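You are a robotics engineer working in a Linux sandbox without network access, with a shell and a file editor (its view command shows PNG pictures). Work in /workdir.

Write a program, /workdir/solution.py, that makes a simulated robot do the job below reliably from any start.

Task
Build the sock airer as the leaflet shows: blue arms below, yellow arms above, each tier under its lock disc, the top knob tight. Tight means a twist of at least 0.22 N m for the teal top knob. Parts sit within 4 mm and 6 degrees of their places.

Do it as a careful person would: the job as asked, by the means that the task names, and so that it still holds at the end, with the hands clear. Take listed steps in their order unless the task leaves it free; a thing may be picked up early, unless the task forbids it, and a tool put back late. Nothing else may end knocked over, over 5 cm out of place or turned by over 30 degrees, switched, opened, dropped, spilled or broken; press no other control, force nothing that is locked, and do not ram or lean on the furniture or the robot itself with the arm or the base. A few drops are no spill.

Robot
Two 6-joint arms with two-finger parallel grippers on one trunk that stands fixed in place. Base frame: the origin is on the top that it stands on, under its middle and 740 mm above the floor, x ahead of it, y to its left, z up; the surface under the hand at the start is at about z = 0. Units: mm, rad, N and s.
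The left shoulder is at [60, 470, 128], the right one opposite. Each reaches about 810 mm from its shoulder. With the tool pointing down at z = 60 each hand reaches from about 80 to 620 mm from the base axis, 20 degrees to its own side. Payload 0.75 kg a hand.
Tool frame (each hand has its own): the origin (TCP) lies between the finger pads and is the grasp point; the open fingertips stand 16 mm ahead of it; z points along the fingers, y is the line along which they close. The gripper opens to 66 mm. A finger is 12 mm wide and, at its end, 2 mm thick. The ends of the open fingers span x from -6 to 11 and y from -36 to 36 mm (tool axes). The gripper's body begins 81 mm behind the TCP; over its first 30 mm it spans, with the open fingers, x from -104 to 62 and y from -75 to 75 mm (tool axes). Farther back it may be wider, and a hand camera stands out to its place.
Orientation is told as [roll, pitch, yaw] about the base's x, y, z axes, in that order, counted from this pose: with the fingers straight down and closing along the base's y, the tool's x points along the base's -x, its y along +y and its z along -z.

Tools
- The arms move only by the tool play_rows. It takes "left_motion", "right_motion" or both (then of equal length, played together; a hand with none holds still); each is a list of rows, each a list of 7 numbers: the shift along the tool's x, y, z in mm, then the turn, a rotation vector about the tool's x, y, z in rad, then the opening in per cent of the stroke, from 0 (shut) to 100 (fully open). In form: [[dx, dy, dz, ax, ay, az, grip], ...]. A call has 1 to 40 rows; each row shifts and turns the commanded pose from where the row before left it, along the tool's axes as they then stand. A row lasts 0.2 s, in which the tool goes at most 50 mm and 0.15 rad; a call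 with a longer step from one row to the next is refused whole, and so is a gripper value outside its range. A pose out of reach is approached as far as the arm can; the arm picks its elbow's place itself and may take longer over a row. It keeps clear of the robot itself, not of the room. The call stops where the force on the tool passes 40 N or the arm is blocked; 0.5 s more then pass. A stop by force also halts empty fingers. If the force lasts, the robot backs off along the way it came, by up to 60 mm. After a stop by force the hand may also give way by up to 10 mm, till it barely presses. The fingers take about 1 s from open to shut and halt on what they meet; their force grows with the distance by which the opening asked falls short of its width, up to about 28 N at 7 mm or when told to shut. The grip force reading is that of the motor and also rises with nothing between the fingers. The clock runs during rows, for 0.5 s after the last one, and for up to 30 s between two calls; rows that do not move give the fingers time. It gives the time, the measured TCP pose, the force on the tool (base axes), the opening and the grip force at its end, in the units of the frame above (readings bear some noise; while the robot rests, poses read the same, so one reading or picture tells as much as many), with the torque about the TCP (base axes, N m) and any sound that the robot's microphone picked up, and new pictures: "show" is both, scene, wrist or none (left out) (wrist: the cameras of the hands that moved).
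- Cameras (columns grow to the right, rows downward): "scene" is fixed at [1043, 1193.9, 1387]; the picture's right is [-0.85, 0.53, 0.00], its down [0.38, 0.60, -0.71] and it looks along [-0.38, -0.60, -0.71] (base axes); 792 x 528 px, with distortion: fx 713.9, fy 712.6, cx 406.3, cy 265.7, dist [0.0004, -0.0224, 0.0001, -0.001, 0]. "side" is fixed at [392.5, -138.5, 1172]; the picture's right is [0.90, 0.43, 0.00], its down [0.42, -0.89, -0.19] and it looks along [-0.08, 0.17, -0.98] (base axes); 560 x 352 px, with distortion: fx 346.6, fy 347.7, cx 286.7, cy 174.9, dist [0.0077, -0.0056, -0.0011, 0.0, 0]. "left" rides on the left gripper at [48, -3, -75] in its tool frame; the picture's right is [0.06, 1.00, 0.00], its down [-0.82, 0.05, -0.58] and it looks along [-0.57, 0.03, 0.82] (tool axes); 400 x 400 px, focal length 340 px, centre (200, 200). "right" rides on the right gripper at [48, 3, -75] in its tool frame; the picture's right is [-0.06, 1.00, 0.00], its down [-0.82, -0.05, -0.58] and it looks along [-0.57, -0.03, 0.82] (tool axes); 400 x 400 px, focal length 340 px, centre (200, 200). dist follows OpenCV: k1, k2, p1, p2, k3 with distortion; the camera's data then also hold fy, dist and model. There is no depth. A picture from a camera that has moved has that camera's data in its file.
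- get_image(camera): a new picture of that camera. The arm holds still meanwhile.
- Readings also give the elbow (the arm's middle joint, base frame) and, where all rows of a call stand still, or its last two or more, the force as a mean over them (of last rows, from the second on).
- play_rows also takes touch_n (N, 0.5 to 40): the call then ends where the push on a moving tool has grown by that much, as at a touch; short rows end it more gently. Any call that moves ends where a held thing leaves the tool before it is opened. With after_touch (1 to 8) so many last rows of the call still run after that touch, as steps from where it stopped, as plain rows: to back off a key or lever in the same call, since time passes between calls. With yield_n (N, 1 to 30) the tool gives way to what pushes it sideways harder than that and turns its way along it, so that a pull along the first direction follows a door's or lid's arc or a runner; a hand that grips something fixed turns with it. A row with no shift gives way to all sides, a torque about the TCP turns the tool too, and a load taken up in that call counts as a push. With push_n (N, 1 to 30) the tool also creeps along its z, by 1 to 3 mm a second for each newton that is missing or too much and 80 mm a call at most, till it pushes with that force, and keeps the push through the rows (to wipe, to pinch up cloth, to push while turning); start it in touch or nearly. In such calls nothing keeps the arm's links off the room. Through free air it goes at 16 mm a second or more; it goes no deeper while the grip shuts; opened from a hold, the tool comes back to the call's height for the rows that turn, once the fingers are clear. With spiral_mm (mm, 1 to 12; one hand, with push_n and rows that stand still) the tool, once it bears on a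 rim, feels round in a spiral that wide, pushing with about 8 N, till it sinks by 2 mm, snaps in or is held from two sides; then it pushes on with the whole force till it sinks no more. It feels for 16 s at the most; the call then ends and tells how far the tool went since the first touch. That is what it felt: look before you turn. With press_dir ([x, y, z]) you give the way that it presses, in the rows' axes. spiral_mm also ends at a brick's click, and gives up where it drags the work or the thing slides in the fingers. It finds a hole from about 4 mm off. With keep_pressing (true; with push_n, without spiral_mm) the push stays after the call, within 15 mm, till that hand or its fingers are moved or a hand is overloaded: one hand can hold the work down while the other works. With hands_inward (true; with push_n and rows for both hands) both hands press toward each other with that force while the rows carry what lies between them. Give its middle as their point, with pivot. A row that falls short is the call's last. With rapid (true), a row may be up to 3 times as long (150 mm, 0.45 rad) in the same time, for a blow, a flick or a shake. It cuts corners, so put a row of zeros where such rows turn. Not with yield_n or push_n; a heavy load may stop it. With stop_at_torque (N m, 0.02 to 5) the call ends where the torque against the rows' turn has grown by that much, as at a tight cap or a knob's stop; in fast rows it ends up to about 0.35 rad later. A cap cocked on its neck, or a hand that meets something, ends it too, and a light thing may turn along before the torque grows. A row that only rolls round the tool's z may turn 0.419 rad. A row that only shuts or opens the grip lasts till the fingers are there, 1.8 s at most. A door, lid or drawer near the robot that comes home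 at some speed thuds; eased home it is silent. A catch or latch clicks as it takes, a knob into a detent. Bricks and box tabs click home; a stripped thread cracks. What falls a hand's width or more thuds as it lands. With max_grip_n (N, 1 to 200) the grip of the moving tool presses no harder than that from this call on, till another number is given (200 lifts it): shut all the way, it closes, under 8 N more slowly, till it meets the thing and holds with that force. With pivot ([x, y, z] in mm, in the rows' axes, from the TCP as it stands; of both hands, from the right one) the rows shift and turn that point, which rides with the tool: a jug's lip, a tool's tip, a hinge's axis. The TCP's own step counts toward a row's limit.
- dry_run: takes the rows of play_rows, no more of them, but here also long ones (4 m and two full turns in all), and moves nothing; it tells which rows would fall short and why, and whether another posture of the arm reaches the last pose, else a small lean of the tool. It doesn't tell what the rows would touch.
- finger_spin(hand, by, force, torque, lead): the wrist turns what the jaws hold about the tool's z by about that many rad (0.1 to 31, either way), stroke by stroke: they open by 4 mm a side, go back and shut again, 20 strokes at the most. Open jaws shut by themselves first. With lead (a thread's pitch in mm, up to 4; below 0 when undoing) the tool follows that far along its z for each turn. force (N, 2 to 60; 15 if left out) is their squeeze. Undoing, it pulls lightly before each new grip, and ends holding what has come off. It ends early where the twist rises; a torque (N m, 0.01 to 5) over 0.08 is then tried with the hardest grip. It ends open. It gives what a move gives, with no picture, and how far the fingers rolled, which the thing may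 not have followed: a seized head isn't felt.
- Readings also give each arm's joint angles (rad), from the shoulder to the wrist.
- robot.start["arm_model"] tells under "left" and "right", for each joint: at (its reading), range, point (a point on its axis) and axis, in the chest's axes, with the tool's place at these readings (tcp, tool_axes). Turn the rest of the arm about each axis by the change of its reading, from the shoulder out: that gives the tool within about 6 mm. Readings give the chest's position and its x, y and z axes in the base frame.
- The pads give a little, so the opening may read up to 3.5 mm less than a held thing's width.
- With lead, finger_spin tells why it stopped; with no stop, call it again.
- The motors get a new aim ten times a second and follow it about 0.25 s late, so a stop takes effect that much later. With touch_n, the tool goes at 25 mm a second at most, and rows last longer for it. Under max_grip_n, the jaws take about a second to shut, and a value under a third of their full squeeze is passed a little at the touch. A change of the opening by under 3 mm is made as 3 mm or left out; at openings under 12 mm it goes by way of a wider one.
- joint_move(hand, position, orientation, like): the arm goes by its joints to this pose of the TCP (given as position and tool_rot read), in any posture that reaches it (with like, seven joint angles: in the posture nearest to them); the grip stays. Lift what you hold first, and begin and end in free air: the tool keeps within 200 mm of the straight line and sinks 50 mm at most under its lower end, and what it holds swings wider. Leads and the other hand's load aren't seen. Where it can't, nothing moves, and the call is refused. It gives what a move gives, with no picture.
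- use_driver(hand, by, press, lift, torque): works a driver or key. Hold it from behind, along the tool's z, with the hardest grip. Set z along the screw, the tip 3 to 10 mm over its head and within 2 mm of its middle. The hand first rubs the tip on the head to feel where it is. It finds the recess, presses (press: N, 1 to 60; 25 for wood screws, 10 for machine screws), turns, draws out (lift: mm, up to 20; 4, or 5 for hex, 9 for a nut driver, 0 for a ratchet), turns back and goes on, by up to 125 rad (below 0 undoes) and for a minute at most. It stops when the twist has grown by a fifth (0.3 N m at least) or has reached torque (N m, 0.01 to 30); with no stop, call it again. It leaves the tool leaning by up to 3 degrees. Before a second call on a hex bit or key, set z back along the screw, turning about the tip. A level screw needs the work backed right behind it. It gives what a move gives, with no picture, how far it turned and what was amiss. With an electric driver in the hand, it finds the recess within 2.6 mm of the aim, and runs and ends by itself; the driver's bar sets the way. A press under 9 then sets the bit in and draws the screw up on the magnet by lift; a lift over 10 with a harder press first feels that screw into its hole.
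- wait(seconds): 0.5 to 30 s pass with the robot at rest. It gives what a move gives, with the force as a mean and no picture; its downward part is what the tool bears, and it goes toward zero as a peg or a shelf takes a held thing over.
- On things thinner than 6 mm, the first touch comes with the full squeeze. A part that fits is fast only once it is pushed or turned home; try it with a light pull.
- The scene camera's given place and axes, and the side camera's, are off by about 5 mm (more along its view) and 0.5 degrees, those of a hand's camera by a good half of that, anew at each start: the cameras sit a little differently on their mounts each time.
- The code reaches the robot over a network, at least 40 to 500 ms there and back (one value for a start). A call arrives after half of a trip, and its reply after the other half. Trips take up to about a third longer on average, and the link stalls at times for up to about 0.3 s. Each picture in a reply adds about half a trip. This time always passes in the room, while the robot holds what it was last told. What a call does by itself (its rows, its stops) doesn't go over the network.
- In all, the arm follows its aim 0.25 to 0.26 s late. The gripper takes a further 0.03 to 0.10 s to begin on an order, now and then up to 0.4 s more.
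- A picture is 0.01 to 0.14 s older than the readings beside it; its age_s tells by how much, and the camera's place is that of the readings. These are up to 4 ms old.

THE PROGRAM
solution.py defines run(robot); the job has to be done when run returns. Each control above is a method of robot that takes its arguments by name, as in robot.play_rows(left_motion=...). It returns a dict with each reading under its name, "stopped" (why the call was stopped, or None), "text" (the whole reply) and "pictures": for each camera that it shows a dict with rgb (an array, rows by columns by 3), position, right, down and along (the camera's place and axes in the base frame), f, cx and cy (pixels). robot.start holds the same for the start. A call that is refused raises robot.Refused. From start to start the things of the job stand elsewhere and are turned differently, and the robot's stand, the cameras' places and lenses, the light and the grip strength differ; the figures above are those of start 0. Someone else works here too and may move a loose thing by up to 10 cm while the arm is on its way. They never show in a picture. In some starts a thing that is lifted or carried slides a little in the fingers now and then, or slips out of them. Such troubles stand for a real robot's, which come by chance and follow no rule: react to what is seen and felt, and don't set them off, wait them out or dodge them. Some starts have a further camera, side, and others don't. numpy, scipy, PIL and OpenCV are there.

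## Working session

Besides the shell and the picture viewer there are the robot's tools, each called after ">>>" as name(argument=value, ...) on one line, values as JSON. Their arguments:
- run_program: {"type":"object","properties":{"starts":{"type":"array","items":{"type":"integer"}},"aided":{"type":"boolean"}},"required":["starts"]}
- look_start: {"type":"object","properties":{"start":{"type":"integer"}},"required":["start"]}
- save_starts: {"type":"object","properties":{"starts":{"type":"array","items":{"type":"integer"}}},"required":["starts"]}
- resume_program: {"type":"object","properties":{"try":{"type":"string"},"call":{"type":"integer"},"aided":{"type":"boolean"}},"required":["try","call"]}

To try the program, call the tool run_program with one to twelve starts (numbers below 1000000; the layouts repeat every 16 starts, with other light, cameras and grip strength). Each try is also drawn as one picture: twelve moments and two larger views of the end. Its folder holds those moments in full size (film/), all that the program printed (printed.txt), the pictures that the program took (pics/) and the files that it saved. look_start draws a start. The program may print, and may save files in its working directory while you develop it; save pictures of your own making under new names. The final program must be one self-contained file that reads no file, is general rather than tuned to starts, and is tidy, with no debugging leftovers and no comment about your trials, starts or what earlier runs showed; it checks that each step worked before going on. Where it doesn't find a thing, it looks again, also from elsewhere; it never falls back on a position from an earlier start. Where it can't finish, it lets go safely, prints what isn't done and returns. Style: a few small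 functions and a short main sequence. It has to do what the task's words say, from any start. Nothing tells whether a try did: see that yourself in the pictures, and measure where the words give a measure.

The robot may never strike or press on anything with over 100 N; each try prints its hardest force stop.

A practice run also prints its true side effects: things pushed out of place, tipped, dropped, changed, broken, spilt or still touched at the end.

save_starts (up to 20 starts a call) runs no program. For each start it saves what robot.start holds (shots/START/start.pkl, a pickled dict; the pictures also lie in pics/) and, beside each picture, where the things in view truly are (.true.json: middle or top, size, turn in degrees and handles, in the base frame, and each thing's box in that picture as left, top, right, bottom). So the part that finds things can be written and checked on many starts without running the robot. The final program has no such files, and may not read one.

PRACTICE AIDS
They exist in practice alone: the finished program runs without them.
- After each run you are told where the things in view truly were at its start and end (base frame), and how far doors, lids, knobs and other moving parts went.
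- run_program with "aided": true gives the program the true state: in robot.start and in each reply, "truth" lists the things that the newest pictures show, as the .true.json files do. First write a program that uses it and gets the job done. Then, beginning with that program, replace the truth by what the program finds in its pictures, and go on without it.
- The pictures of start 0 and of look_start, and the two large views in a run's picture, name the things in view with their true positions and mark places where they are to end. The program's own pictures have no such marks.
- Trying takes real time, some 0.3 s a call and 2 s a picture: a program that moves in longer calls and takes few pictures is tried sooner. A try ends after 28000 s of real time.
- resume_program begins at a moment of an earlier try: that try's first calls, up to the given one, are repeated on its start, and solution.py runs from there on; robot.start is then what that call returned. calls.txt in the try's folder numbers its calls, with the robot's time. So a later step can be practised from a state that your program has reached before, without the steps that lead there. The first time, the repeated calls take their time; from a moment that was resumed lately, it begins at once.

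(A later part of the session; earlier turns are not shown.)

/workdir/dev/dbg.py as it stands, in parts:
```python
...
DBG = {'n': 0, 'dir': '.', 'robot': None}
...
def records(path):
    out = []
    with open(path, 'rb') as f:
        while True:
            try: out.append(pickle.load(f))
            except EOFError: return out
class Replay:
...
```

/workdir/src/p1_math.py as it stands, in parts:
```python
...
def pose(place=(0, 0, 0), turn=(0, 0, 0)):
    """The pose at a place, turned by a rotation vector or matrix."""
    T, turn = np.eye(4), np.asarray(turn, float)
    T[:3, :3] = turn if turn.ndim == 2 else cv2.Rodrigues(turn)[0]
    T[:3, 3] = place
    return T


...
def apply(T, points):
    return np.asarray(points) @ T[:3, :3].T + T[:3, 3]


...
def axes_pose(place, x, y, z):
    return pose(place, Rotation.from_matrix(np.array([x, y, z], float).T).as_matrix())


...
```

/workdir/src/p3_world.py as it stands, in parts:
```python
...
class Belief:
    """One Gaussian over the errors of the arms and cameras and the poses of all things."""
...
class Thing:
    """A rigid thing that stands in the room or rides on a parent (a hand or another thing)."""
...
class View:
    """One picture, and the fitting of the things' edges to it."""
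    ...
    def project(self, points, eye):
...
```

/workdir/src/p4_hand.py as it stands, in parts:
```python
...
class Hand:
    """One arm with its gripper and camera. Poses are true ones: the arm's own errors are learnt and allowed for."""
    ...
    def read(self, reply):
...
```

```bash
cd /workdir; cat src/p1_math.py src/p2_shapes.py src/p3_world.py
```

```text
"""Builds the sock airer: foot, dish, long pole, hub, blue arms, disc, short pole, hub, yellow arms, disc, knob.

Units are mm and rad. A pose is a 4 x 4 matrix in the base frame.
"""
import itertools

import cv2
import numpy as np
from scipy.spatial.transform import Rotation

DEG = np.pi / 180
SIXTH = np.pi / 3
X, Y, Z = np.eye(3)
norm, inv = np.linalg.norm, np.linalg.inv


class Trouble(Exception):
    """A step did not work."""


# ---------------------------------------------------------------- geometry

def skew(v):
    return np.array([[0, -v[2], v[1]], [v[2], 0, -v[0]], [-v[1], v[0], 0]])


def unit(v):
    return v / (norm(v, axis=-1, keepdims=True) + 1e-12)


def wrap(angle, period=2 * np.pi):
    return (angle + period / 2) % period - period / 2


def pose(place=(0, 0, 0), turn=(0, 0, 0)):
    """The pose at a place, turned by a rotation vector or matrix."""
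    T, turn = np.eye(4), np.asarray(turn, float)
    T[:3, :3] = turn if turn.ndim == 2 else cv2.Rodrigues(turn)[0]
    T[:3, 3] = place
    return T


def turn_of(T):
    return Rotation.from_matrix(T[:3, :3]).as_rotvec()


def yaw_of(T):
    return np.arctan2(T[1, 0] - T[0, 1], T[0, 0] + T[1, 1])


def moved(T, shift=(0, 0, 0), turn=(0, 0, 0)):
    """T, turned about its own origin and shifted, both in base axes."""
    return pose(T[:3, 3] + shift, pose(turn=turn)[:3, :3] @ T[:3, :3])


def between(A, B, share):
    return moved(A, share * (B[:3, 3] - A[:3, 3]), share * turn_of(B @ inv(A)))


def gap(A, B):
    """Distance and angle between two poses."""
    return norm(A[:3, 3] - B[:3, 3]), norm(turn_of(B @ inv(A)))


def apply(T, points):
    return np.asarray(points) @ T[:3, :3].T + T[:3, 3]


def lever(offset):
    """Carries a small shift and turn over to a point at this offset."""
    return np.block([[np.eye(3), -skew(offset)], [np.zeros((3, 3)), np.eye(3)]])


def both(T):
    """Turns a small shift and turn from the axes of T into base axes."""
    return np.kron(np.eye(2), T[:3, :3])


def axes_pose(place, x, y, z):
    return pose(place, Rotation.from_matrix(np.array([x, y, z], float).T).as_matrix())


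def spin(axis, angles):
    """Rotation matrices about the y (1) or z (2) axis for an array of angles."""
    R = np.zeros(np.shape(angles) + (3, 3))
    i, j = (axis + 1) % 3, (axis + 2) % 3
    R[..., axis, axis] = 1
    R[..., i, i] = R[..., j, j] = np.cos(angles)
    R[..., j, i] = np.sin(angles)
    R[..., i, j] = -np.sin(angles)
    return R


# ---------------------------------------------------------------- shapes of the parts

def line(a, b, step=2.5):
    """Points along an edge, each with the edge's direction."""
    a, b = np.array(a, float), np.array(b, float)
    count = max(2, int(norm(b - a) / step))
    share = np.arange(1, count + 1)[:, None] / (count + 1)
    return np.c_[a + share * (b - a), np.tile(unit(b - a), (count, 1))]


def loop(corners, step=2.5):
    return np.vstack([line(corners[i - 1], corners[i], step) for i in range(len(corners))])


def ring(radius, z, count=48):
    a = np.arange(count) * 2 * np.pi / count
    return np.c_[radius * np.cos(a), radius * np.sin(a), np.full(count, z), -np.sin(a), np.cos(a), 0 * a]


def hexagon(flats, z):
    a = (np.arange(6) + 0.5) * SIXTH
    return np.c_[np.cos(a) * flats / 3 ** 0.5, np.sin(a) * flats / 3 ** 0.5, np.full(6, z)]


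def hex_bar(flats, z0, z1):
    return np.vstack([line(a, b, 3) for a, b in zip(hexagon(flats, z0), hexagon(flats, z1))])


def drum(radius, z0, z1, sides=24):
    """A convex solid as its faces: outward normal and distance."""
    a = np.arange(sides) * 2 * np.pi / sides
    reach = radius if sides == 6 else radius * np.cos(np.pi / sides)
    return np.vstack([np.c_[np.cos(a), np.sin(a), 0 * a, np.full(sides, reach)], [0, 0, 1, z1], [0, 0, -1, -z0]])


def box(low, high):
    return np.vstack([np.c_[np.eye(3), high], np.c_[-np.eye(3), -np.array(low, float)]])


def hidden(points, eye, solids):
    """Which points have a solid between them and the eye."""
    covered = np.zeros(len(points), bool)
    for faces in solids:
        room = faces[:, 3] - 0.15 - points @ faces[:, :3].T
        rate = (eye - points) @ faces[:, :3].T + 1e-9
        share = room / rate
        covered |= np.where(rate < 0, share, 0).max(1).clip(0) < np.where(rate > 0, share, 1).min(1).clip(None, 1)
    return covered


class Shape:
    """Sharp edges, convex solids and upright round walls (radius, bottom, top) of a part."""

    def __init__(self, edges, solids=(), walls=()):
        self.edges, self.solids, self.walls = edges, list(solids), walls

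    def outline(self, eye):
        """The edges, with the walls' outlines as seen from the eye."""
        edges = list(self.edges)
        for (radius, z0, z1), side in itertools.product(self.walls, (1, -1)):
            a = np.arctan2(eye[1], eye[0]) + side * np.arccos(min(1, radius / norm(eye[:2])))
            edges.append(line([radius * np.cos(a), radius * np.sin(a), z0], [radius * np.cos(a), radius * np.sin(a), z1], 3))
        return edges


SLOT = np.array([[12.9, -4.05, 24], [24.8, -4.05, 24], [24.8, 4.05, 24], [12.9, 4.05, 24]])
HUB = Shape([ring(28.7, 24), loop(hexagon(14.2, 24))] + [loop(SLOT @ spin(2, k * SIXTH).T) for k in range(6)],
            [drum(28.7, 0, 24)], [(28.7, 0, 24)])
FOOT = Shape([ring(90, 18, 120), ring(88, 20, 120), ring(14.2, 32, 24), loop(hexagon(10.8, 61.5))],
             [drum(90, 0, 18, 48), drum(88, 0, 20, 48), drum(14.5, 20, 31), drum(6.5, 30, 60, 6)], [(15, 20, 31), (90, 0, 18)])
DISC = Shape([ring(28.5, 10), ring(9.3, 10, 24)], [drum(29, 0, 9.5)], [(29, 0, 10)])


# ---------------------------------------------------------------- what is known of the world

class Belief:
    """One Gaussian over the errors of the arms and cameras and the poses of all things."""

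    def __init__(self):
        self.mean, self.cov, self.things = np.zeros(0), np.zeros((0, 0)), []

    def add(self, spread):
        start = len(self.mean)
        self.mean, self.cov = np.pad(self.mean, (0, len(spread))), np.pad(self.cov, (0, len(spread)))
        index = np.arange(start, len(self.mean))
        self.forget(index, spread)
        return index

    def forget(self, index, spread):
        self.mean[index] = self.cov[index] = self.cov[:, index] = 0
        self.cov[index, index] = np.square(spread)

    def blur(self, index, spread, keep=1.0):
        self.mean[index] *= keep
        self.cov[index] *= keep
        self.cov[:, index] *= keep
        self.cov[index, index] += np.square(spread)


def spread(mm, degrees):
    return np.r_[np.broadcast_to(mm, 3), np.broadcast_to(degrees, 3) * DEG]


class Thing:
    """A rigid thing that stands in the room or rides on a parent (a hand or another thing)."""

    def __init__(self, belief, name, shape, local, doubt, parent=None):
        self.belief, self.name, self.shape, self.parent, self.base = belief, name, shape, parent, local
        self.index = belief.add(doubt)
        if shape:
            belief.things.append(self)

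    def local(self):
        error = self.belief.mean[self.index]
        return self.base @ pose(error[:3], error[3:])

    def pose(self):
        return self.parent.pose() @ self.local() if self.parent else self.local()

    def place(self):
        return self.pose()[:3, 3]

    def slope(self):
        """How the belief's entries shift and turn this thing."""
        T, J = self.pose(), np.zeros((6, len(self.belief.mean)))
        if self.parent:
            J = lever(T[:3, 3] - self.parent.pose()[:3, 3]) @ self.parent.slope()
        J[:, self.index] += both(T)
        return J

    def put(self, local, doubt, parent=None):
        self.base, self.parent = local, parent
        self.belief.forget(self.index, doubt)

    def loosen(self, doubt):
        self.belief.blur(self.index, doubt)


class View:
    """One picture, and the fitting of the things' edges to it."""

    def __init__(self, picture, camera, mask=None):
        self.camera, self.belief, self.rgb = camera, camera.belief, picture['rgb']
        self.image = cv2.GaussianBlur(self.rgb.astype(np.float32), (0, 0), 0.7)
        self.focal = np.array([picture['f'], picture.get('fy', picture['f'])])
        self.centre, self.lens = np.array([picture['cx'], picture['cy']]) - 0.5, picture.get('dist')
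        self.mask = np.zeros(self.rgb.shape[:2], bool) if mask is None else mask

    def project(self, points, eye):
        local = (points - eye[:3, 3]) @ eye[:3, :3]
        flat = (local[..., :2] / np.maximum(local[..., 2:], 1)).clip(-1.5, 1.5)
        if self.lens is not None:
            k1, k2, p1, p2, k3 = self.lens
            a, b, r = flat[..., :1], flat[..., 1:], (flat ** 2).sum(-1, keepdims=True)
            flat = flat * (1 + k1 * r + k2 * r ** 2 + k3 * r ** 3) + np.concatenate(
                [2 * p1 * a * b + p2 * (r + 2 * a * a), p1 * (r + 2 * b * b) + 2 * p2 * a * b], -1)
        return flat * self.focal + self.centre

    def inside(self, pixels):
        ok = ((pixels > 2) & (pixels < np.array(self.mask.shape[::-1]) - 3)).all(-1)
        ok[ok] = ~self.mask[pixels[ok][:, 1].astype(int), pixels[ok][:, 0].astype(int)]
        return ok

    def sample(self, pixels, image=None):
        pixels = pixels.astype(np.float32)
        return cv2.remap(self.image if image is None else image, pixels[..., 0], pixels[..., 1], cv2.INTER_LINEAR,
                         borderMode=cv2.BORDER_REPLICATE)

    def outline(self, thing, T=None):
        """The thing's visible edge points: in its own frame, as pixels, and their normals in the picture."""
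        eye, T = self.camera.pose(), thing.pose() if T is None else T
        edges = np.vstack(thing.shape.outline(apply(inv(T), eye[:3, 3])))
        points = apply(T, edges[:, :3])
        ok = self.inside(self.project(points, eye))
        for other in self.belief.things:
            back = inv(T if other is thing else other.pose())
            ok[ok] = ~hidden(apply(back, points[ok]), apply(back, eye[:3, 3]), other.shape.solids)
        pixels = self.project(points[ok], eye)
        along = unit(self.project(points[ok] + 0.1 * edges[ok, 3:] @ T[:3, :3].T, eye) - pixels)
        return edges[ok, :3], pixels, np.c_[along[:, 1], -along[:, 0]]

    def edges(self, pixels, normals, reach):
        """How far along its normal each point lies from an edge in the picture, and how clear that edge is."""
        steps = np.arange(-reach - 1, reach + 1.01, 0.5)
        across = pixels[:, None] + steps[:, None] * normals[:, None]
        profile = sum(self.sample(across + side * normals[:, None, ::-1] * [-1, 1]) for side in (-1, 0, 1)) / 3
        slope, steps = norm(profile[:, 2:] - profile[:, :-2], axis=2), steps[2:-2]
        before, middle, after = slope[:, :-2], slope[:, 1:-1], slope[:, 2:]
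        score = ((middle >= before) & (middle > after)) * np.sqrt(middle) * np.exp(-0.5 * (steps / reach) ** 2)
        best = np.arange(len(pixels)), score.argmax(1)
        bend = np.minimum(before[best] - 2 * middle[best] + after[best], -1e-6)
        offset = steps[best[1]] + 0.25 * np.clip((before[best] - after[best]) / bend, -1, 1)
        return offset, np.clip((middle[best] - 3) / 8, 0, 1) * (score[best] > 0)

    def match(self, thing):
        """The share of the thing's visible edge points that lie on edges of the picture, and their number."""
        _, pixels, normals = self.outline(thing)
        if len(pixels) < 8:
            return 0.0, len(pixels)
        offset, clear = self.edges(pixels, normals, 2)
        return np.mean((abs(offset) < 0.9) * clear), len(pixels)

    def evidence(self, thing, local, targets, normals, clear, width):
        """Normal equations that pull a thing's edge points onto their targets."""
        eye, T = self.camera.pose(), thing.pose()
        points = apply(T, local)
        pixels = self.project(points, eye)
        miss = ((targets - pixels) * normals).sum(1)
        rate = np.stack([((self.project(points + 0.01 * axis, eye) - pixels) * normals).sum(1) * 100 for axis in (X, Y, Z)], 1)
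        rate = np.c_[rate, np.cross(points - T[:3, 3], rate)]
        weight = clear / (1 + (miss / width) ** 2) ** 2 / 0.7 ** 2
        firm, pull = rate.T @ (rate * weight[:, None]), rate.T @ (weight * miss)
        soften = inv(np.eye(6) + firm * spread(0.15, 0.15) ** 2)
        J = thing.slope() - lever(T[:3, 3] - eye[:3, 3]) @ self.camera.slope()
        return J.T @ soften @ firm @ J, J.T @ soften @ pull

    def fit(self, things, prior, reaches, first=()):
        """Moves the belief's mean to where the things fit the picture; returns the information gained."""
        belief, firm = self.belief, np.zeros_like(self.belief.cov)
        for reach in reaches:
            pairs, first = list(first), ()
            for thing in things if not pairs else ():
                local, pixels, normals = self.outline(thing)
                if len(local) >= 8:
                    offset, clear = self.edges(pixels, normals, reach)
                    pairs.append((thing, local, pixels + offset[:, None] * normals, normals, clear, 0.35 * reach))
            for _ in range(2 if pairs else 0):
                firm, pull = (sum(part) for part in zip(*[self.evidence(*pair) for pair in pairs]))
                pull = pull + firm @ (belief.mean - prior)
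                belief.mean = prior + belief.cov @ np.linalg.solve(np.eye(len(prior)) + firm @ belief.cov, pull)
        return firm

    def doubt(self, thing):
        """How unsure the thing's place in the picture is (pixels), and its turn about its own axis (rad)."""
        eye, T = self.camera.pose(), thing.pose()
        J = thing.slope() - lever(T[:3, 3] - eye[:3, 3]) @ self.camera.slope()
        cov = J @ self.belief.cov @ J.T
        middle = T[:3, :3] @ np.vstack(thing.shape.edges)[:, :3].mean(0)
        across = eye[:3, :2].T @ lever(middle)[:3]
        far = norm(T[:3, 3] + middle - eye[:3, 3])
        return np.sqrt(np.linalg.eigvalsh(across @ cov @ across.T)[-1]) * self.focal[0] / far, np.sqrt(T[:3, 2] @ cov[3:, 3:] @ T[:3, 2])

    def guesses(self, thing, count=3):
        """The best places for the thing within its doubt, each as edge points with their targets."""
        pixels_off, turn_off = self.doubt(thing)
        span, turn_span = min(3 * pixels_off, 60), min(2.5 * turn_off, SIXTH / 2)
        step = max(1.5, span / 20)
        blurred = cv2.GaussianBlur(self.image, (0, 0), 0.6 * step)
        slopes = [cv2.Sobel(blurred, -1, *d) * (step / 12) * ~self.mask[..., None] for d in ((1, 0), (0, 1))]
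        grid = np.arange(-(span // step), span // step + 1) * step
        shifts, found = np.stack(np.meshgrid(grid, grid), -1).reshape(-1, 2), []
        for angle in np.arange(-(turn_span // (5 * DEG)), turn_span // (5 * DEG) + 1) * 5 * DEG:
            local, pixels, normals = (a[::1 + len(a) // 200] for a in self.outline(thing, thing.pose() @ pose(turn=angle * Z)))
            if len(local) < 8:
                continue
            gx, gy = (self.sample(pixels + shifts[:, None], slope) for slope in slopes)
            on, off = gx * normals[:, :1] + gy * normals[:, 1:], gx * normals[:, 1:] - gy * normals[:, :1]
            score = (norm(on, axis=2).clip(0, 8) - norm(off, axis=2).clip(0, 8)).mean(1)
            score *= np.exp(-0.02 * (norm(shifts, axis=1) / pixels_off) ** 2)
            found += [(score[i], np.r_[shifts[i] / step, angle / (4 * DEG)], local, pixels + shifts[i], normals) for i in np.argsort(-score)[:12]]
        kept = []
        for guess in sorted(found, key=lambda g: -g[0]):
            if len(kept) < count and all(norm(guess[1] - other[1]) > 2.5 for other in kept):
                kept.append(guess)
        return [(thing, local, targets, normals, np.ones(len(local)), 1e3) for _, _, local, targets, normals in kept]

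    def see(self, things, least=0.45):
        """Updates the belief with each of the things that the picture shows; returns those."""
        belief, seen = self.belief, []
        for thing in things:
            prior, tries = belief.mean.copy(), []
            for guess in [()] + [[g] for g in self.guesses(thing)]:
                belief.mean = prior.copy()
                firm = self.fit([thing], prior, (3, 4, 3, 2, 2), guess)
                change = belief.mean - prior
                surprise = change @ np.linalg.solve(belief.cov + 1e-12 * np.eye(len(prior)), change)
                share, count = self.match(thing)
                tries.append((share - 0.003 * surprise, count, belief.mean, firm))
            score, count, mean, firm = max(tries, key=lambda t: t[0] * min(1, t[1] / 30))
            belief.mean = prior
            thing.score = score, count
            if score >= least and count >= 20:
                cov = np.linalg.solve(np.eye(len(prior)) + belief.cov @ firm, belief.cov)
                belief.mean, belief.cov = mean, (cov + cov.T) / 2
                seen.append(thing)
        return seen
```

```bash
cd /workdir; cat src/p4_hand.py dev/dbg.py dev/ex5.py dev/build.sh dev/mont.py dev/crop.py
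```

```text
# ---------------------------------------------------------------- the arms

DOWN = np.diag([-1.0, 1.0, -1.0])
SLACK = spread(0.9, 0.2)
ARM_DOUBT = np.r_[np.array([1.5, 0.6, 0.6, 2, 2, 3.5]) * DEG, spread(4, 0.4), 1.5, 1.5, 1.5, 0.3 * DEG, SLACK]


class Linkage:
    """The arm's joints: waist, shoulder, elbow, forearm roll, wrist pitch, wrist roll."""

    def __init__(self, start, side):
        model = start['arm_model'][side]
        point = np.array(model['point'])
        self.shoulder = point[1] + start['chest position']
        self.upper, self.fore, self.tool = norm(point[3] - point[1]), norm(point[5] - point[3]), norm(model['tcp'] - point[5])
        outward = np.cross(model['axis'][1], Z)
        self.crook = np.arctan2((point[3] - point[1]) @ outward, (point[3] - point[1]) @ Z) - model['at'][1]
        self.low, self.high = np.array(model['range'])[[0, 1, 3, 4, 5, 6]].T

    def chain(self, q):
        """Elbow, wrist, the tool's pose and the six joint axes, for one or many postures."""
        q = np.asarray(q, float)
        waist = spin(2, q[..., 0])
        fore = waist @ spin(1, q[..., 1] + q[..., 2])
        rolled = fore @ spin(2, q[..., 3])
        R = rolled @ spin(1, q[..., 4]) @ spin(2, q[..., 5])
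        elbow = self.shoulder + self.upper * (waist @ spin(1, q[..., 1] + self.crook))[..., 2]
        wrist = elbow + self.fore * fore[..., 2]
        T = np.zeros(q.shape[:-1] + (4, 4))
        T[..., :3, :3], T[..., :3, 3], T[..., 3, 3] = R, wrist + self.tool * R[..., 2], 1
        return elbow, wrist, T, np.stack([waist[..., 2], waist[..., 1], waist[..., 1], fore[..., 2], rolled[..., 1], R[..., 2]], -1)

    def forward(self, q):
        return self.chain(q)[2]

    def jacobian(self, q):
        elbow, wrist, T, axes = self.chain(q)
        return np.vstack([np.cross(axes.T, T[:3, 3] - [self.shoulder, self.shoulder, elbow, wrist, wrist, wrist]).T, axes])

    def inverse(self, T):
        """The elbow-up posture for one or many poses; the arm is stretched out where it falls short."""
        to = T[..., :3, 3] - self.tool * T[..., :3, 2] - self.shoulder
        far = norm(to, axis=-1)
        bend = np.arccos(np.clip((far ** 2 - self.upper ** 2 - self.fore ** 2) / (2 * self.upper * self.fore), -1, 1))
        lean = np.arctan2(norm(to[..., :2], axis=-1), to[..., 2]) - np.arctan2(self.fore * np.sin(bend), self.upper + self.fore * np.cos(bend))
        waist = np.arctan2(to[..., 1], to[..., 0])
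        W = spin(1, -lean - bend) @ spin(2, -waist) @ T[..., :3, :3]
        return np.stack([waist, lean - self.crook, bend + self.crook, np.arctan2(W[..., 1, 2], W[..., 0, 2]),
                         np.arccos(W[..., 2, 2].clip(-1, 1)), np.arctan2(W[..., 2, 1], -W[..., 2, 0])], -1)

    def margin(self, q):
        """How far (rad) postures stay from the joints' ends and from a straight elbow or wrist."""
        low = np.maximum(self.low, [-9, -9, self.crook + 0.2, -9, 0.15, -9])
        return np.minimum(q - low, self.high - q).min(-1)


class Hand:
    """One arm with its gripper and camera. Poses are true ones: the arm's own errors are learnt and allowed for."""

    def __init__(self, robot, belief, side):
        self.robot, self.belief, self.side = robot, belief, side
        self.links, self.index = Linkage(robot.start, side), belief.add(ARM_DOUBT)
        self.motors, self.held = None, None
        self.read(robot.start)
        self.aim, self.opening = self.links.forward(self.motors), self.width
        self.stick = np.zeros((2, 6))
        picture = robot.start['pictures'][side]
        mount = inv(self.aim) @ axes_pose(picture['position'], picture['right'], picture['down'], picture['along'])
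        self.camera = Thing(belief, side, None, mount, spread(3.5, 0.35), self)

    def read(self, reply):
        T = pose(reply[self.side + '_position'], Rotation.from_euler('xyz', reply[self.side + '_tool_rot']).as_matrix() @ DOWN)
        motors = self.links.inverse(T)
        if self.motors is not None:
            keep = np.exp(-norm((motors - self.motors) * [3, 3, 3, 1.5, 1.5, 0.7]))
            self.belief.blur(self.index[-6:], SLACK * np.sqrt(1 - keep ** 2), keep)
        self.motors, self.width, self.reply = motors, reply[self.side + '_grip_width'], reply
        self.force, self.torque = np.array(reply[self.side + '_force']), np.array(reply[self.side + '_ft_torque'])

    def flex(self, q):
        """How the errors of the mount and the links, and the slack, shift and turn the tool."""
        elbow, wrist, T, axes = self.links.chain(q)
        out = T[:3, 3] - self.links.shoulder
        lengths = np.pad(np.c_[unit(elbow - self.links.shoulder), unit(wrist - elbow), axes[:, 1]], ((0, 3), (0, 0)))
        sag = lever(out)[:, 3:] @ axes[:, 1] * (norm((wrist - self.links.shoulder)[:2]) - 400) / 200
        return np.c_[lever(out), lengths, sag, np.eye(6)]

    def pose(self):
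        errors = self.belief.mean[self.index]
        if getattr(self, 'known', (None,))[0] != (errors.tobytes(), self.motors.tobytes()):
            q = self.motors + errors[:6]
            flex = self.flex(q) @ errors[6:]
            self.known = (errors.tobytes(), self.motors.tobytes()), moved(self.links.forward(q), flex[:3], flex[3:])
        return self.known[1].copy()

    def slope(self):
        q, J = self.motors + self.belief.mean[self.index[:6]], np.zeros((6, len(self.belief.mean)))
        J[:, self.index] = np.c_[self.links.jacobian(q), self.flex(q)]
        return J

    def motors_for(self, T):
        errors = self.belief.mean[self.index]
        flex = self.flex(self.links.inverse(T)) @ errors[6:]
        return self.links.inverse(moved(T, -flex[:3], -flex[3:])) - errors[:6]

    def lag(self, q):
        """How far each joint stays off its aim when it has last moved up (row 0) or down (row 1)."""
        out = norm((self.links.chain(q)[1] - self.links.shoulder)[:2])
        return np.array([[-4.5, 4, -1, -5, -4, -6], [4.5, 8 + 0.05 * out, 16, 5, 4, 6]]) / 1000 + self.stick

    def rows(self, aims):
        """Rows that take the commanded pose through these aims."""
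        rows = []
        for aim in aims:
            start = self.aim
            far, angle = gap(start, aim)
            count = int(max(far / 48, angle / 0.145)) + 1
            for k in range(count):
                last, self.aim = self.aim, between(start, aim, (k + 1) / count)
                step = inv(last) @ self.aim
                rows.append([float(v) for v in (*step[:3, 3], *turn_of(step), np.clip(self.opening / 0.66, 0, 100))])
        return rows

    def play(self, aims, **options):
        """Plays the aims; returns why the robot stopped, if it did."""
        rows = self.rows(aims)
        for k in range(0, len(rows), 40):
            self.read(self.robot.play_rows(**{self.side + '_motion': rows[k:k + 40]}, **options))
            if self.reply['stopped'] or 'out of reach' in self.reply['text']:
                self.aim = self.links.forward(self.motors)
                return self.reply['stopped'] or 'out of reach'
        return None

    def follow(self, path, free=True, **options):
        """Takes the tool through these poses, aiming each joint beyond its friction."""
        q, aims = self.motors, []
        for T in path:
            last, q = q, self.motors_for(T)
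            lag, way = self.lag(q), np.sign(q - last) * (abs(q - last) > 3e-4)
            aims.append(q - np.where(way > 0, lag[0], np.where(way < 0, lag[1], lag.mean(0))))
        stopped = self.play(self.links.forward(aims), **options)
        if free and not stopped:
            miss = np.clip(self.motors - q, -0.006, 0.006)
            self.stick = np.clip(self.stick + 0.5 * miss * np.array([way > 0, way < 0]), -0.02, 0.02)
        return stopped

    def glide(self, T, step=25, **options):
        """Goes straight to a pose."""
        start = self.pose()
        far, angle = gap(start, T)
        count = int(max(far / step, angle / 0.1)) + 1
        return self.follow([between(start, T, (k + 1) / count) for k in range(count)], **options)

    def reach(self, T, within=0.7, step=25):
        """Goes straight to a pose in free air and corrects until it is there."""
        for _ in range(6):
            stopped = self.glide(T, step)
            far, angle = gap(self.pose(), T)
            if stopped or far + 50 * angle < within:
                return stopped
        return None

    def jump(self, T):
        """A move by the joints in free air, after which the commanded pose is known again."""
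        aim = self.links.forward(self.motors_for(T))
        angles = Rotation.from_matrix(aim[:3, :3] @ DOWN).as_euler('xyz')
        self.read(self.robot.joint_move(hand=self.side, position=aim[:3, 3].tolist(), orientation=angles.tolist()))
        self.aim = aim

    def grip(self, opening, **options):
        self.opening = opening
        self.play([self.aim] * 2, **options)

    def look(self):
        picture = self.robot.get_image(camera=self.side)['pictures'][self.side]
        return View(picture, self.camera, finger_mask(picture['rgb']))


def finger_mask(rgb):
    smooth = cv2.GaussianBlur(rgb, (0, 0), 1).astype(int)
    dark = ((smooth.max(2) < 85) & (np.ptp(smooth, axis=2) < 16)).astype(np.uint8)
    _, labels = cv2.connectedComponents(cv2.morphologyEx(dark, cv2.MORPH_OPEN, np.ones((7, 7))))
    fingers = np.isin(labels, list({*labels[200:, 0], *labels[200:, -1], *labels[-1]} - {0}))
    return cv2.dilate(fingers.astype(np.uint8), np.ones((9, 9))) > 0


# ---- development hooks
import pickle, os, time, zlib
np.set_printoptions(precision=2, suppress=True, linewidth=200)
DBG = {'n': 0, 'dir': '.', 'robot': None}
def note(*a):
    with open(os.path.join(DBG['dir'], 'notes.txt'), 'a') as f: print('[%d]' % (DBG['robot'].n if DBG['robot'] else 0), *a, file=f)
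class Recorder:
    def __init__(s, robot):
        s.r = robot; s.start = robot.start; s.Refused = robot.Refused; s.n = 0; s.truth = robot.start.get('truth'); DBG['robot'] = s
        s.dump(('start', {}, robot.start))
    def dump(s, item):
        if isinstance(s.r, Replay): return
        with open('rec.pkl', 'ab') as f: pickle.dump(item, f)
    def __getattr__(s, name):
        if name.startswith('__'): raise AttributeError(name)
        def call(**kw):
            try: r = getattr(s.r, name)(**kw)
            except s.Refused as e:
                s.dump((name, kw, 'REFUSED ' + str(e))); note('REFUSED', name, e); raise
            s.n += 1; s.dump((name, kw, r)); s.truth = r.get('truth', s.truth)
            extra = [l for l in r['text'].split('\n') if not l.startswith(('time_s', 'left_', 'right_', 'chest', 'taken', 'stops so far')) and 'joints allow' not in l]
            if extra: note('   >>', extra)
            return r
        return call
def records(path):
    out = []
    with open(path, 'rb') as f:
        while True:
            try: out.append(pickle.load(f))
            except EOFError: return out
class Replay:
    class Refused(Exception): pass
    def __init__(s, path): s.L = records(path); s.start = s.L[0][2]; s.i = 0
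    def __getattr__(s, name):
        if name.startswith('__'): raise AttributeError(name)
        def call(**kw):
            s.i += 1
            if s.i >= len(s.L) or s.L[s.i][0] != name: raise SystemExit('replay ends at %d: %s' % (s.i, name))
            r = s.L[s.i][2]
            if isinstance(r, str): raise s.Refused(r)
            return r
        return call
def overlay(v, things, k=2):
    im = cv2.resize(v.rgb[..., ::-1], None, fx=k, fy=k, interpolation=cv2.INTER_CUBIC)
    for b, c in things:
        for u in v.outline(b)[1]: cv2.circle(im, tuple(np.round(((u + 0.5) * k - 0.5) * 16).astype(int)), 13, c, -1, cv2.LINE_AA, 4)
    return im
_see = View.see
def see(v, things, *a, **k):
    things = list(things); before = [inv(v.camera.pose()) @ t.pose() for t in things]
    seen = _see(v, things, *a, **k)
    note('see', v.camera.name, *['%s%s(%.2f,%d,%.1fmm,%.1fd)' % ('' if t in seen else '!', t.name, *getattr(t, 'score', (0, 0)), gap(b, inv(v.camera.pose()) @ t.pose())[0], gap(b, inv(v.camera.pose()) @ t.pose())[1] / DEG) for t, b in zip(things, before) if getattr(t, 'score', (0, 0))[1] > 0])
    v.shown = getattr(v, 'shown', {}); v.shown.update({t: (0, 0, 255) if t in seen else (255, 0, 255) for t in things})
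    v.tag = getattr(v, 'tag', DBG['robot'].n if DBG['robot'] else 0)
    cv2.imwrite(os.path.join(DBG['dir'], 'v%04d_%s.jpg' % (v.tag, v.camera.name)), overlay(v, v.shown.items()), [1, 85])
    return seen
View.see = see
def show(h, tag='', T=None):
    P = h.pose(); e = ''
    if T is not None: e = 'err %s %s' % (P[:3, 3] - T[:3, 3], turn_of(P @ inv(T)) / DEG)
    note(tag, h.side, 't', h.reply['time_s'], P[:3, 3], e, 'F', h.force, 'T', h.torque, 'w', h.width)
def truth(name=None):
    return [t for t in DBG['robot'].truth or [] if name is None or name in t['name']]
def tshow(name):
    note('   truth', [(t['name'][:9], t['centre'], t['yaw'], t['tilt']) for t in truth(name)])
def down(yaw, tilt=0.):
    return pose(turn=yaw * Z)[:3, :3] @ pose(turn=-tilt * Y)[:3, :3] @ DOWN
def setup(robot):
    robot=Recorder(robot); B=Belief(); H={s:Hand(robot,B,s) for s in ('left','right')}
    things={}
    for t in truth():
        sh={'airer foot':FOOT,'white hub':HUB,'grey lock disc':DISC}.get(t['name'])
        if sh: things.setdefault(t['name'].split()[-1],[]).append(Thing(B,t['name'].split()[-1],sh,pose(t['centre'][:2]+[0],t['yaw']*DEG*Z),spread([.3,.3,0],[0,0,.3])))
    for h in H.values(): h.jump(moved(h.pose(),[0,0,20]))
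    for h in H.values(): h.glide(park(h),40); show(h,'park',park(h))
    foot=things['foot'][0]
    for h in H.values():
        d=foot.place()-h.links.shoulder; az=np.arctan2(d[1],d[0])
        for yaw,tilt,dist in ((0,-10,280),(-70,-15,230),(70,-20,250),(0,-30,200),(130,0,230)):
            R=down(az+yaw*DEG*(1 if h.side=='left' else -1),tilt*DEG); C=pose(turn=R)@h.camera.local()
            T=pose(foot.place()+[50,0,20]-C[:3,2]*dist-C[:3,3],R)
            if h.links.margin(h.links.inverse(T))<0: continue
            jglide(h,T); show(h,'cal',T)
            v=h.look(); v.see(things['hub']+[foot]+things['disc'])
            note(B.mean[h.index[:6]]/DEG,B.mean[h.index[6:9]],B.mean[h.camera.index[:3]])
        jglide(h,park(h))
    return B,H,things
def park(h): return pose([330,h.links.shoulder[1],280],DOWN)
def jglide(h,T):
    a,b=h.links.inverse(h.pose()),h.links.inverse(T); n=int(max(abs(a-b)*[9,9,9,7,7,7]))+1
    return h.follow(h.links.forward([a+(b-a)*(k+1)/n for k in range(n)]))
def aim_cam(h,target,dist,az,el,roll=0):
    z=np.array([np.cos(az)*np.cos(el),np.sin(az)*np.cos(el),-np.sin(el)]); r=unit(np.cross(Z,z))
    return axes_pose(np.array(target)-dist*z,r,np.cross(z,r),z)@pose(turn=roll*Z)@inv(h.camera.local())
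def run(robot):
    B,H,things=setup(robot); L,R=H['left'],H['right']
    a=truth('blue arm')[1]; yaw=a['yaw']*DEG
    G=pose(np.array(a['centre'][:2]+[56.]),down(yaw))
    jglide(R,moved(G,[0,0,80])); R.grip(30); R.reach(moved(G,[0,0,30])); show(R,'above',moved(G,[0,0,30])); R.look()
    R.reach(G); show(R,'at',G); R.look(); R.grip(0); show(R,'gripped',G); R.look()
    R.glide(moved(G,[0,0,120]),15); show(R,'lifted'); R.look(); tshow('blue')
    S=pose([330,20,250],down(0))
    jglide(R,S); R.reach(S); show(R,'show',S); R.look(); tshow('blue')
    for tg,dist,az,el in (([330,20,225],210,-90,5),([285,20,225],140,-90,0),([375,20,225],140,-90,0),([330,20,270],150,-90,0)):
        T=aim_cam(L,tg,dist,az*DEG,el*DEG); note('margin',L.links.margin(L.links.inverse(T)))
        jglide(L,T); show(L,'obs',T); L.look()
    R.reach(pose([330,-30,250],down(-60*DEG))); L.look()
    R.reach(pose([330,-30,250],down(-90*DEG))); L.look(); tshow('blue')
    R.reach(pose([330,-30,250],down(-90*DEG,50*DEG))); L.look(); tshow('blue')
    pickle.dump((B.mean,B.cov),open('belief.pkl','wb'))
#!/bin/bash
# build.sh extra files...
cd /workdir; cat src/p*.py > solution.py
for f in "$@"; do cat dev/$f >> solution.py; done
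python3 -m py_compile solution.py
import sys,cv2,numpy as np,os
def mont(files,out,cols=3,scale=1.0):
    ims=[cv2.imread(f) for f in files]
    ims=[cv2.resize(i,None,fx=scale,fy=scale,interpolation=cv2.INTER_CUBIC if scale>=1 else cv2.INTER_AREA) for i in ims]
    for i,f in zip(ims,files): cv2.putText(i,os.path.basename(f)[:-4],(3,12),0,0.45,(0,255,255),1)
    h=max(i.shape[0] for i in ims); w=max(i.shape[1] for i in ims)
    rows=-(-len(ims)//cols); M=np.zeros((rows*h,min(cols,len(ims))*w,3),np.uint8)
    for k,i in enumerate(ims): M[k//cols*h:k//cols*h+i.shape[0],k%cols*w:k%cols*w+i.shape[1]]=i
    cv2.imwrite(out,M)
if __name__=='__main__': mont(sys.argv[3:],'/workdir/tmp/a.png',int(sys.argv[1]),float(sys.argv[2]))
import sys,cv2,numpy as np
# usage: size cols file:cx,cy,half ...
S=int(sys.argv[1]); cols=int(sys.argv[2]); ims=[]
for a in sys.argv[3:]:
    f,b=a.split(':'); cx,cy,h=map(int,b.split(','))
    im=cv2.imread(f); k=S/(2*h)
    M=np.array([[k,0,-(cx-h)*k+(k-1)/2],[0,k,-(cy-h)*k+(k-1)/2]])
    ims.append(cv2.warpAffine(im,M,(S,S),flags=cv2.INTER_CUBIC))
while len(ims)%cols: ims.append(np.zeros_like(ims[0]))
cv2.imwrite('/workdir/tmp/a.png',np.vstack([np.hstack(ims[i:i+cols]) for i in range(0,len(ims),cols)]))
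```

View /workdir/runs/007_start13/film.png

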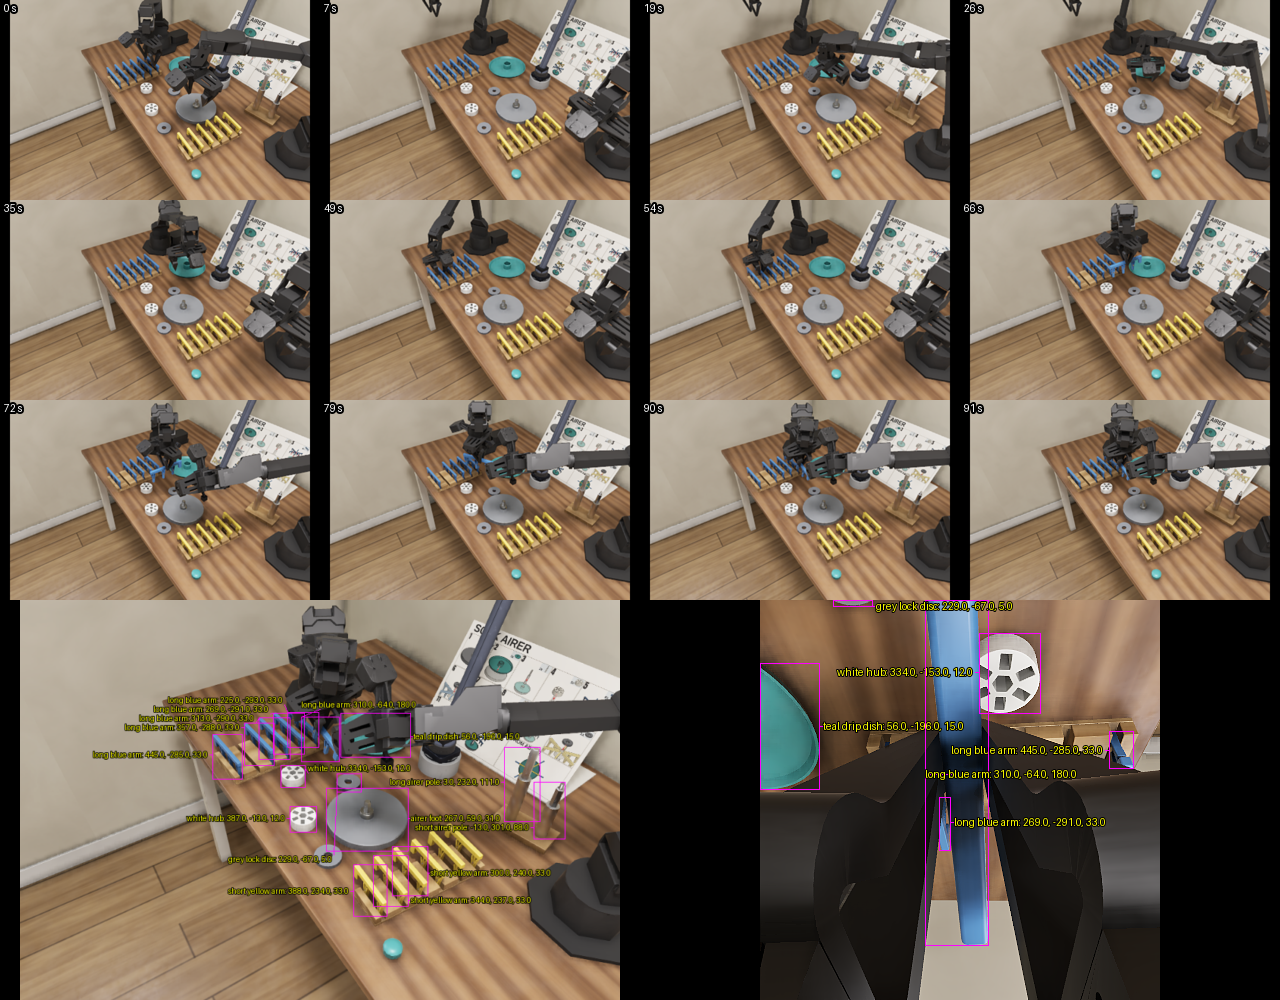

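```bash
cd /workdir; python3 dev/mont.py 4 1.0 runs/007_start13/pics/0{29,37,40,42,52}_right.png runs/007_start13/pics/0{55,57,59,61,69,77,80}_left.png; cat runs/007_start13/printed.txt; ls start0/pics pics
```

```text
pics:

start0/pics:
000_left.json
000_left.png
000_right.json
000_right.png
000_scene.json
000_scene.png
000_side.json
000_side.png
```

View /workdir/tmp/a.png

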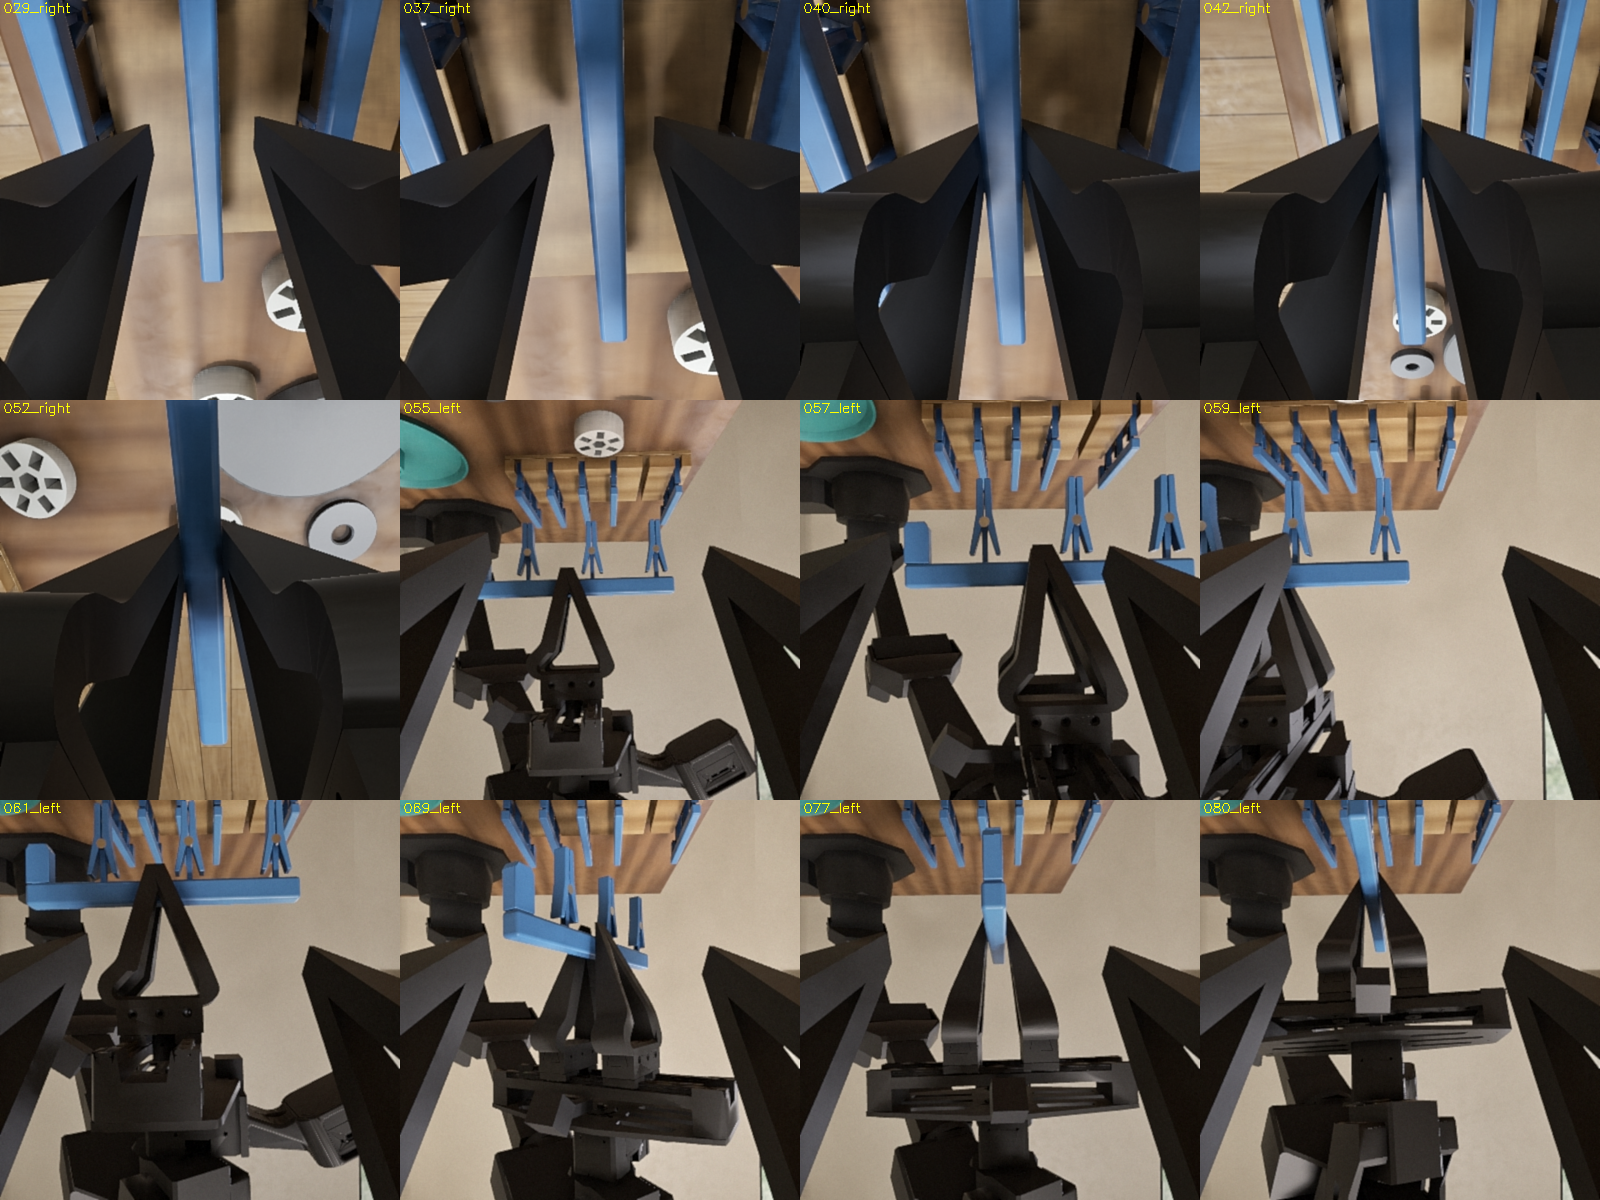

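```bash
cd /workdir; cat > dev/lib.py <<'EOF'
import glob,sys,pickle,os
for f in sorted(glob.glob('/workdir/src/p*.py'))+['/workdir/dev/dbg.py']: exec(compile(open(f).read(),f,'exec'))
DBG['dir']='/workdir/tmp'
def rect(v,T,xr,yr,k=6,grid=10):
    """rectify onto plane T (x right, y up)"""
    xs=np.arange(xr[0],xr[1],1/k); ys=np.arange(yr[1],yr[0],-1/k)
    P=np.stack([*np.meshgrid(xs,ys),np.zeros((len(ys),len(xs)))],-1)
    u=v.project(apply(T,P),v.camera.pose()).astype(np.float32)
    im=cv2.remap(v.rgb[...,::-1].copy(),u[...,0],u[...,1],cv2.INTER_CUBIC)
    for x in range(int(np.ceil(xr[0]/grid))*grid,int(xr[1]),grid):
        c=int(round((x-xr[0])*k)); im[::4,c]=(0,255,255); cv2.putText(im,str(x),(c+1,10),0,0.35,(0,255,255),1)
    for y in range(int(np.ceil(yr[0]/grid))*grid,int(yr[1]),grid):
        c=min(int(round((yr[1]-y)*k)),len(im)-1); im[c,::4]=(0,255,255); cv2.putText(im,str(y),(1,c-2),0,0.35,(0,255,255),1)
    return im
EOF
cat > tmp/m1.py <<'EOF'
exec(open('/workdir/dev/lib.py').read())
L=records('runs/007_start13/rec.pkl'); rp=Replay('runs/007_start13/rec.pkl')
B=Belief(); H={s:Hand(rp,B,s) for s in ('left','right')}
m,c=pickle.load(open('runs/007_start13/belief.pkl','rb')); n=len(B.mean); B.mean=m[:n]
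views=[]
for i,(name,kw,r) in enumerate(L[1:]):
    if isinstance(r,str): continue
    if name!='get_image':
        for h in H.values(): h.motors=None; h.read(r)
    else:
        s=kw['camera']; cam=Thing.__new__(Thing); P=H[s].camera.pose(); cam.pose=(lambda P:lambda:P)(P); cam.belief=B; cam.name=s
        views.append((i,View(r['pictures'][s],cam),H['right'].pose(),r))
for i,v,R,r in views: print(i,v.camera.name,v.camera.pose()[:3,3],R[:3,3],[(t['centre'],t['yaw'],t['tilt'],t['size']) for t in r['truth'] if 'blue' in t['name'] and t['centre'][2]>50])
ims=[]
for i,v,R,r in views[-7:-3]:
    T=axes_pose([312,-10+5,192+27],X,Z,-Y)
    ims.append(rect(v,T,(-80,80),(-60,20),5))
cv2.imwrite('tmp/a.png',np.vstack([np.hstack(ims[:2]),np.hstack(ims[2:])]))
EOF
python3 tmp/m1.py
```

```text
5 left [205.63 188.83 271.45] [ 329.   -471.4   282.13] []
7 left [320.5  139.06 236.23] [ 329.1  -471.3   282.82] []
9 left [204.83  72.87 260.76] [ 328.9  -471.3   283.82] []
11 left [254.26  97.61 218.96] [ 328.8  -471.3   284.12] []
13 left [211.04 -38.36 204.3 ] [ 328.8  -471.3   284.31] []
16 right [225.   -30.75 273.14] [234.92   0.3  190.2 ] []
22 right [ 400.41 -334.65  161.33] [ 401.11 -287.3    85.83] []
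29 right [ 400.78 -334.14  132.28] [ 401.19 -287.02   56.64] []
31 right [ 401.07 -335.39  131.88] [ 401.48 -288.11   56.34] []
33 right [ 400.33 -335.94  251.17] [ 400.97 -288.66  175.63] [([401.0, -287.0, 153.0], 92.0, 1, [144.0, 10.0, 54.0])]
41 right [267.56  -5.64 292.13] [313.78  -9.47 216.04] [([312.0, -10.0, 192.0], 0.0, 2, [144.0, 10.0, 54.0])]
43 left [330.33 230.23 241.7 ] [313.79  -9.17 214.84] [([312.0, -10.0, 191.0], 0.0, 2, [144.0, 10.0, 54.0])]
45 left [284.88 160.46 224.67] [313.69  -9.17 214.94] [([312.0, -10.0, 191.0], 0.0, 2, [144.0, 10.0, 54.0])]
47 left [376.7  162.15 224.9 ] [313.69  -9.17 215.04] [([312.0, -10.0, 191.0], 0.0, 2, [144.0, 10.0, 54.0])]
49 left [330.54 169.6  269.09] [313.69  -9.17 215.14] [([312.0, -10.0, 192.0], 0.0, 2, [144.0, 10.0, 54.0])]
56 left [329.41 170.57 268.77] [329.4  -33.12 241.15] [([327.0, -34.0, 218.0], -60.0, 2, [144.0, 10.0, 54.0])]
63 left [329.   170.97 269.07] [329.21 -31.22 234.76] [([327.0, -33.0, 211.0], -89.0, 3, [144.0, 10.0, 54.0])]
65 left [328.9  171.07 269.17] [312.64 -56.37 202.63] [([310.0, -64.0, 181.0], -89.0, 19, [144.0, 10.0, 54.0])]
```

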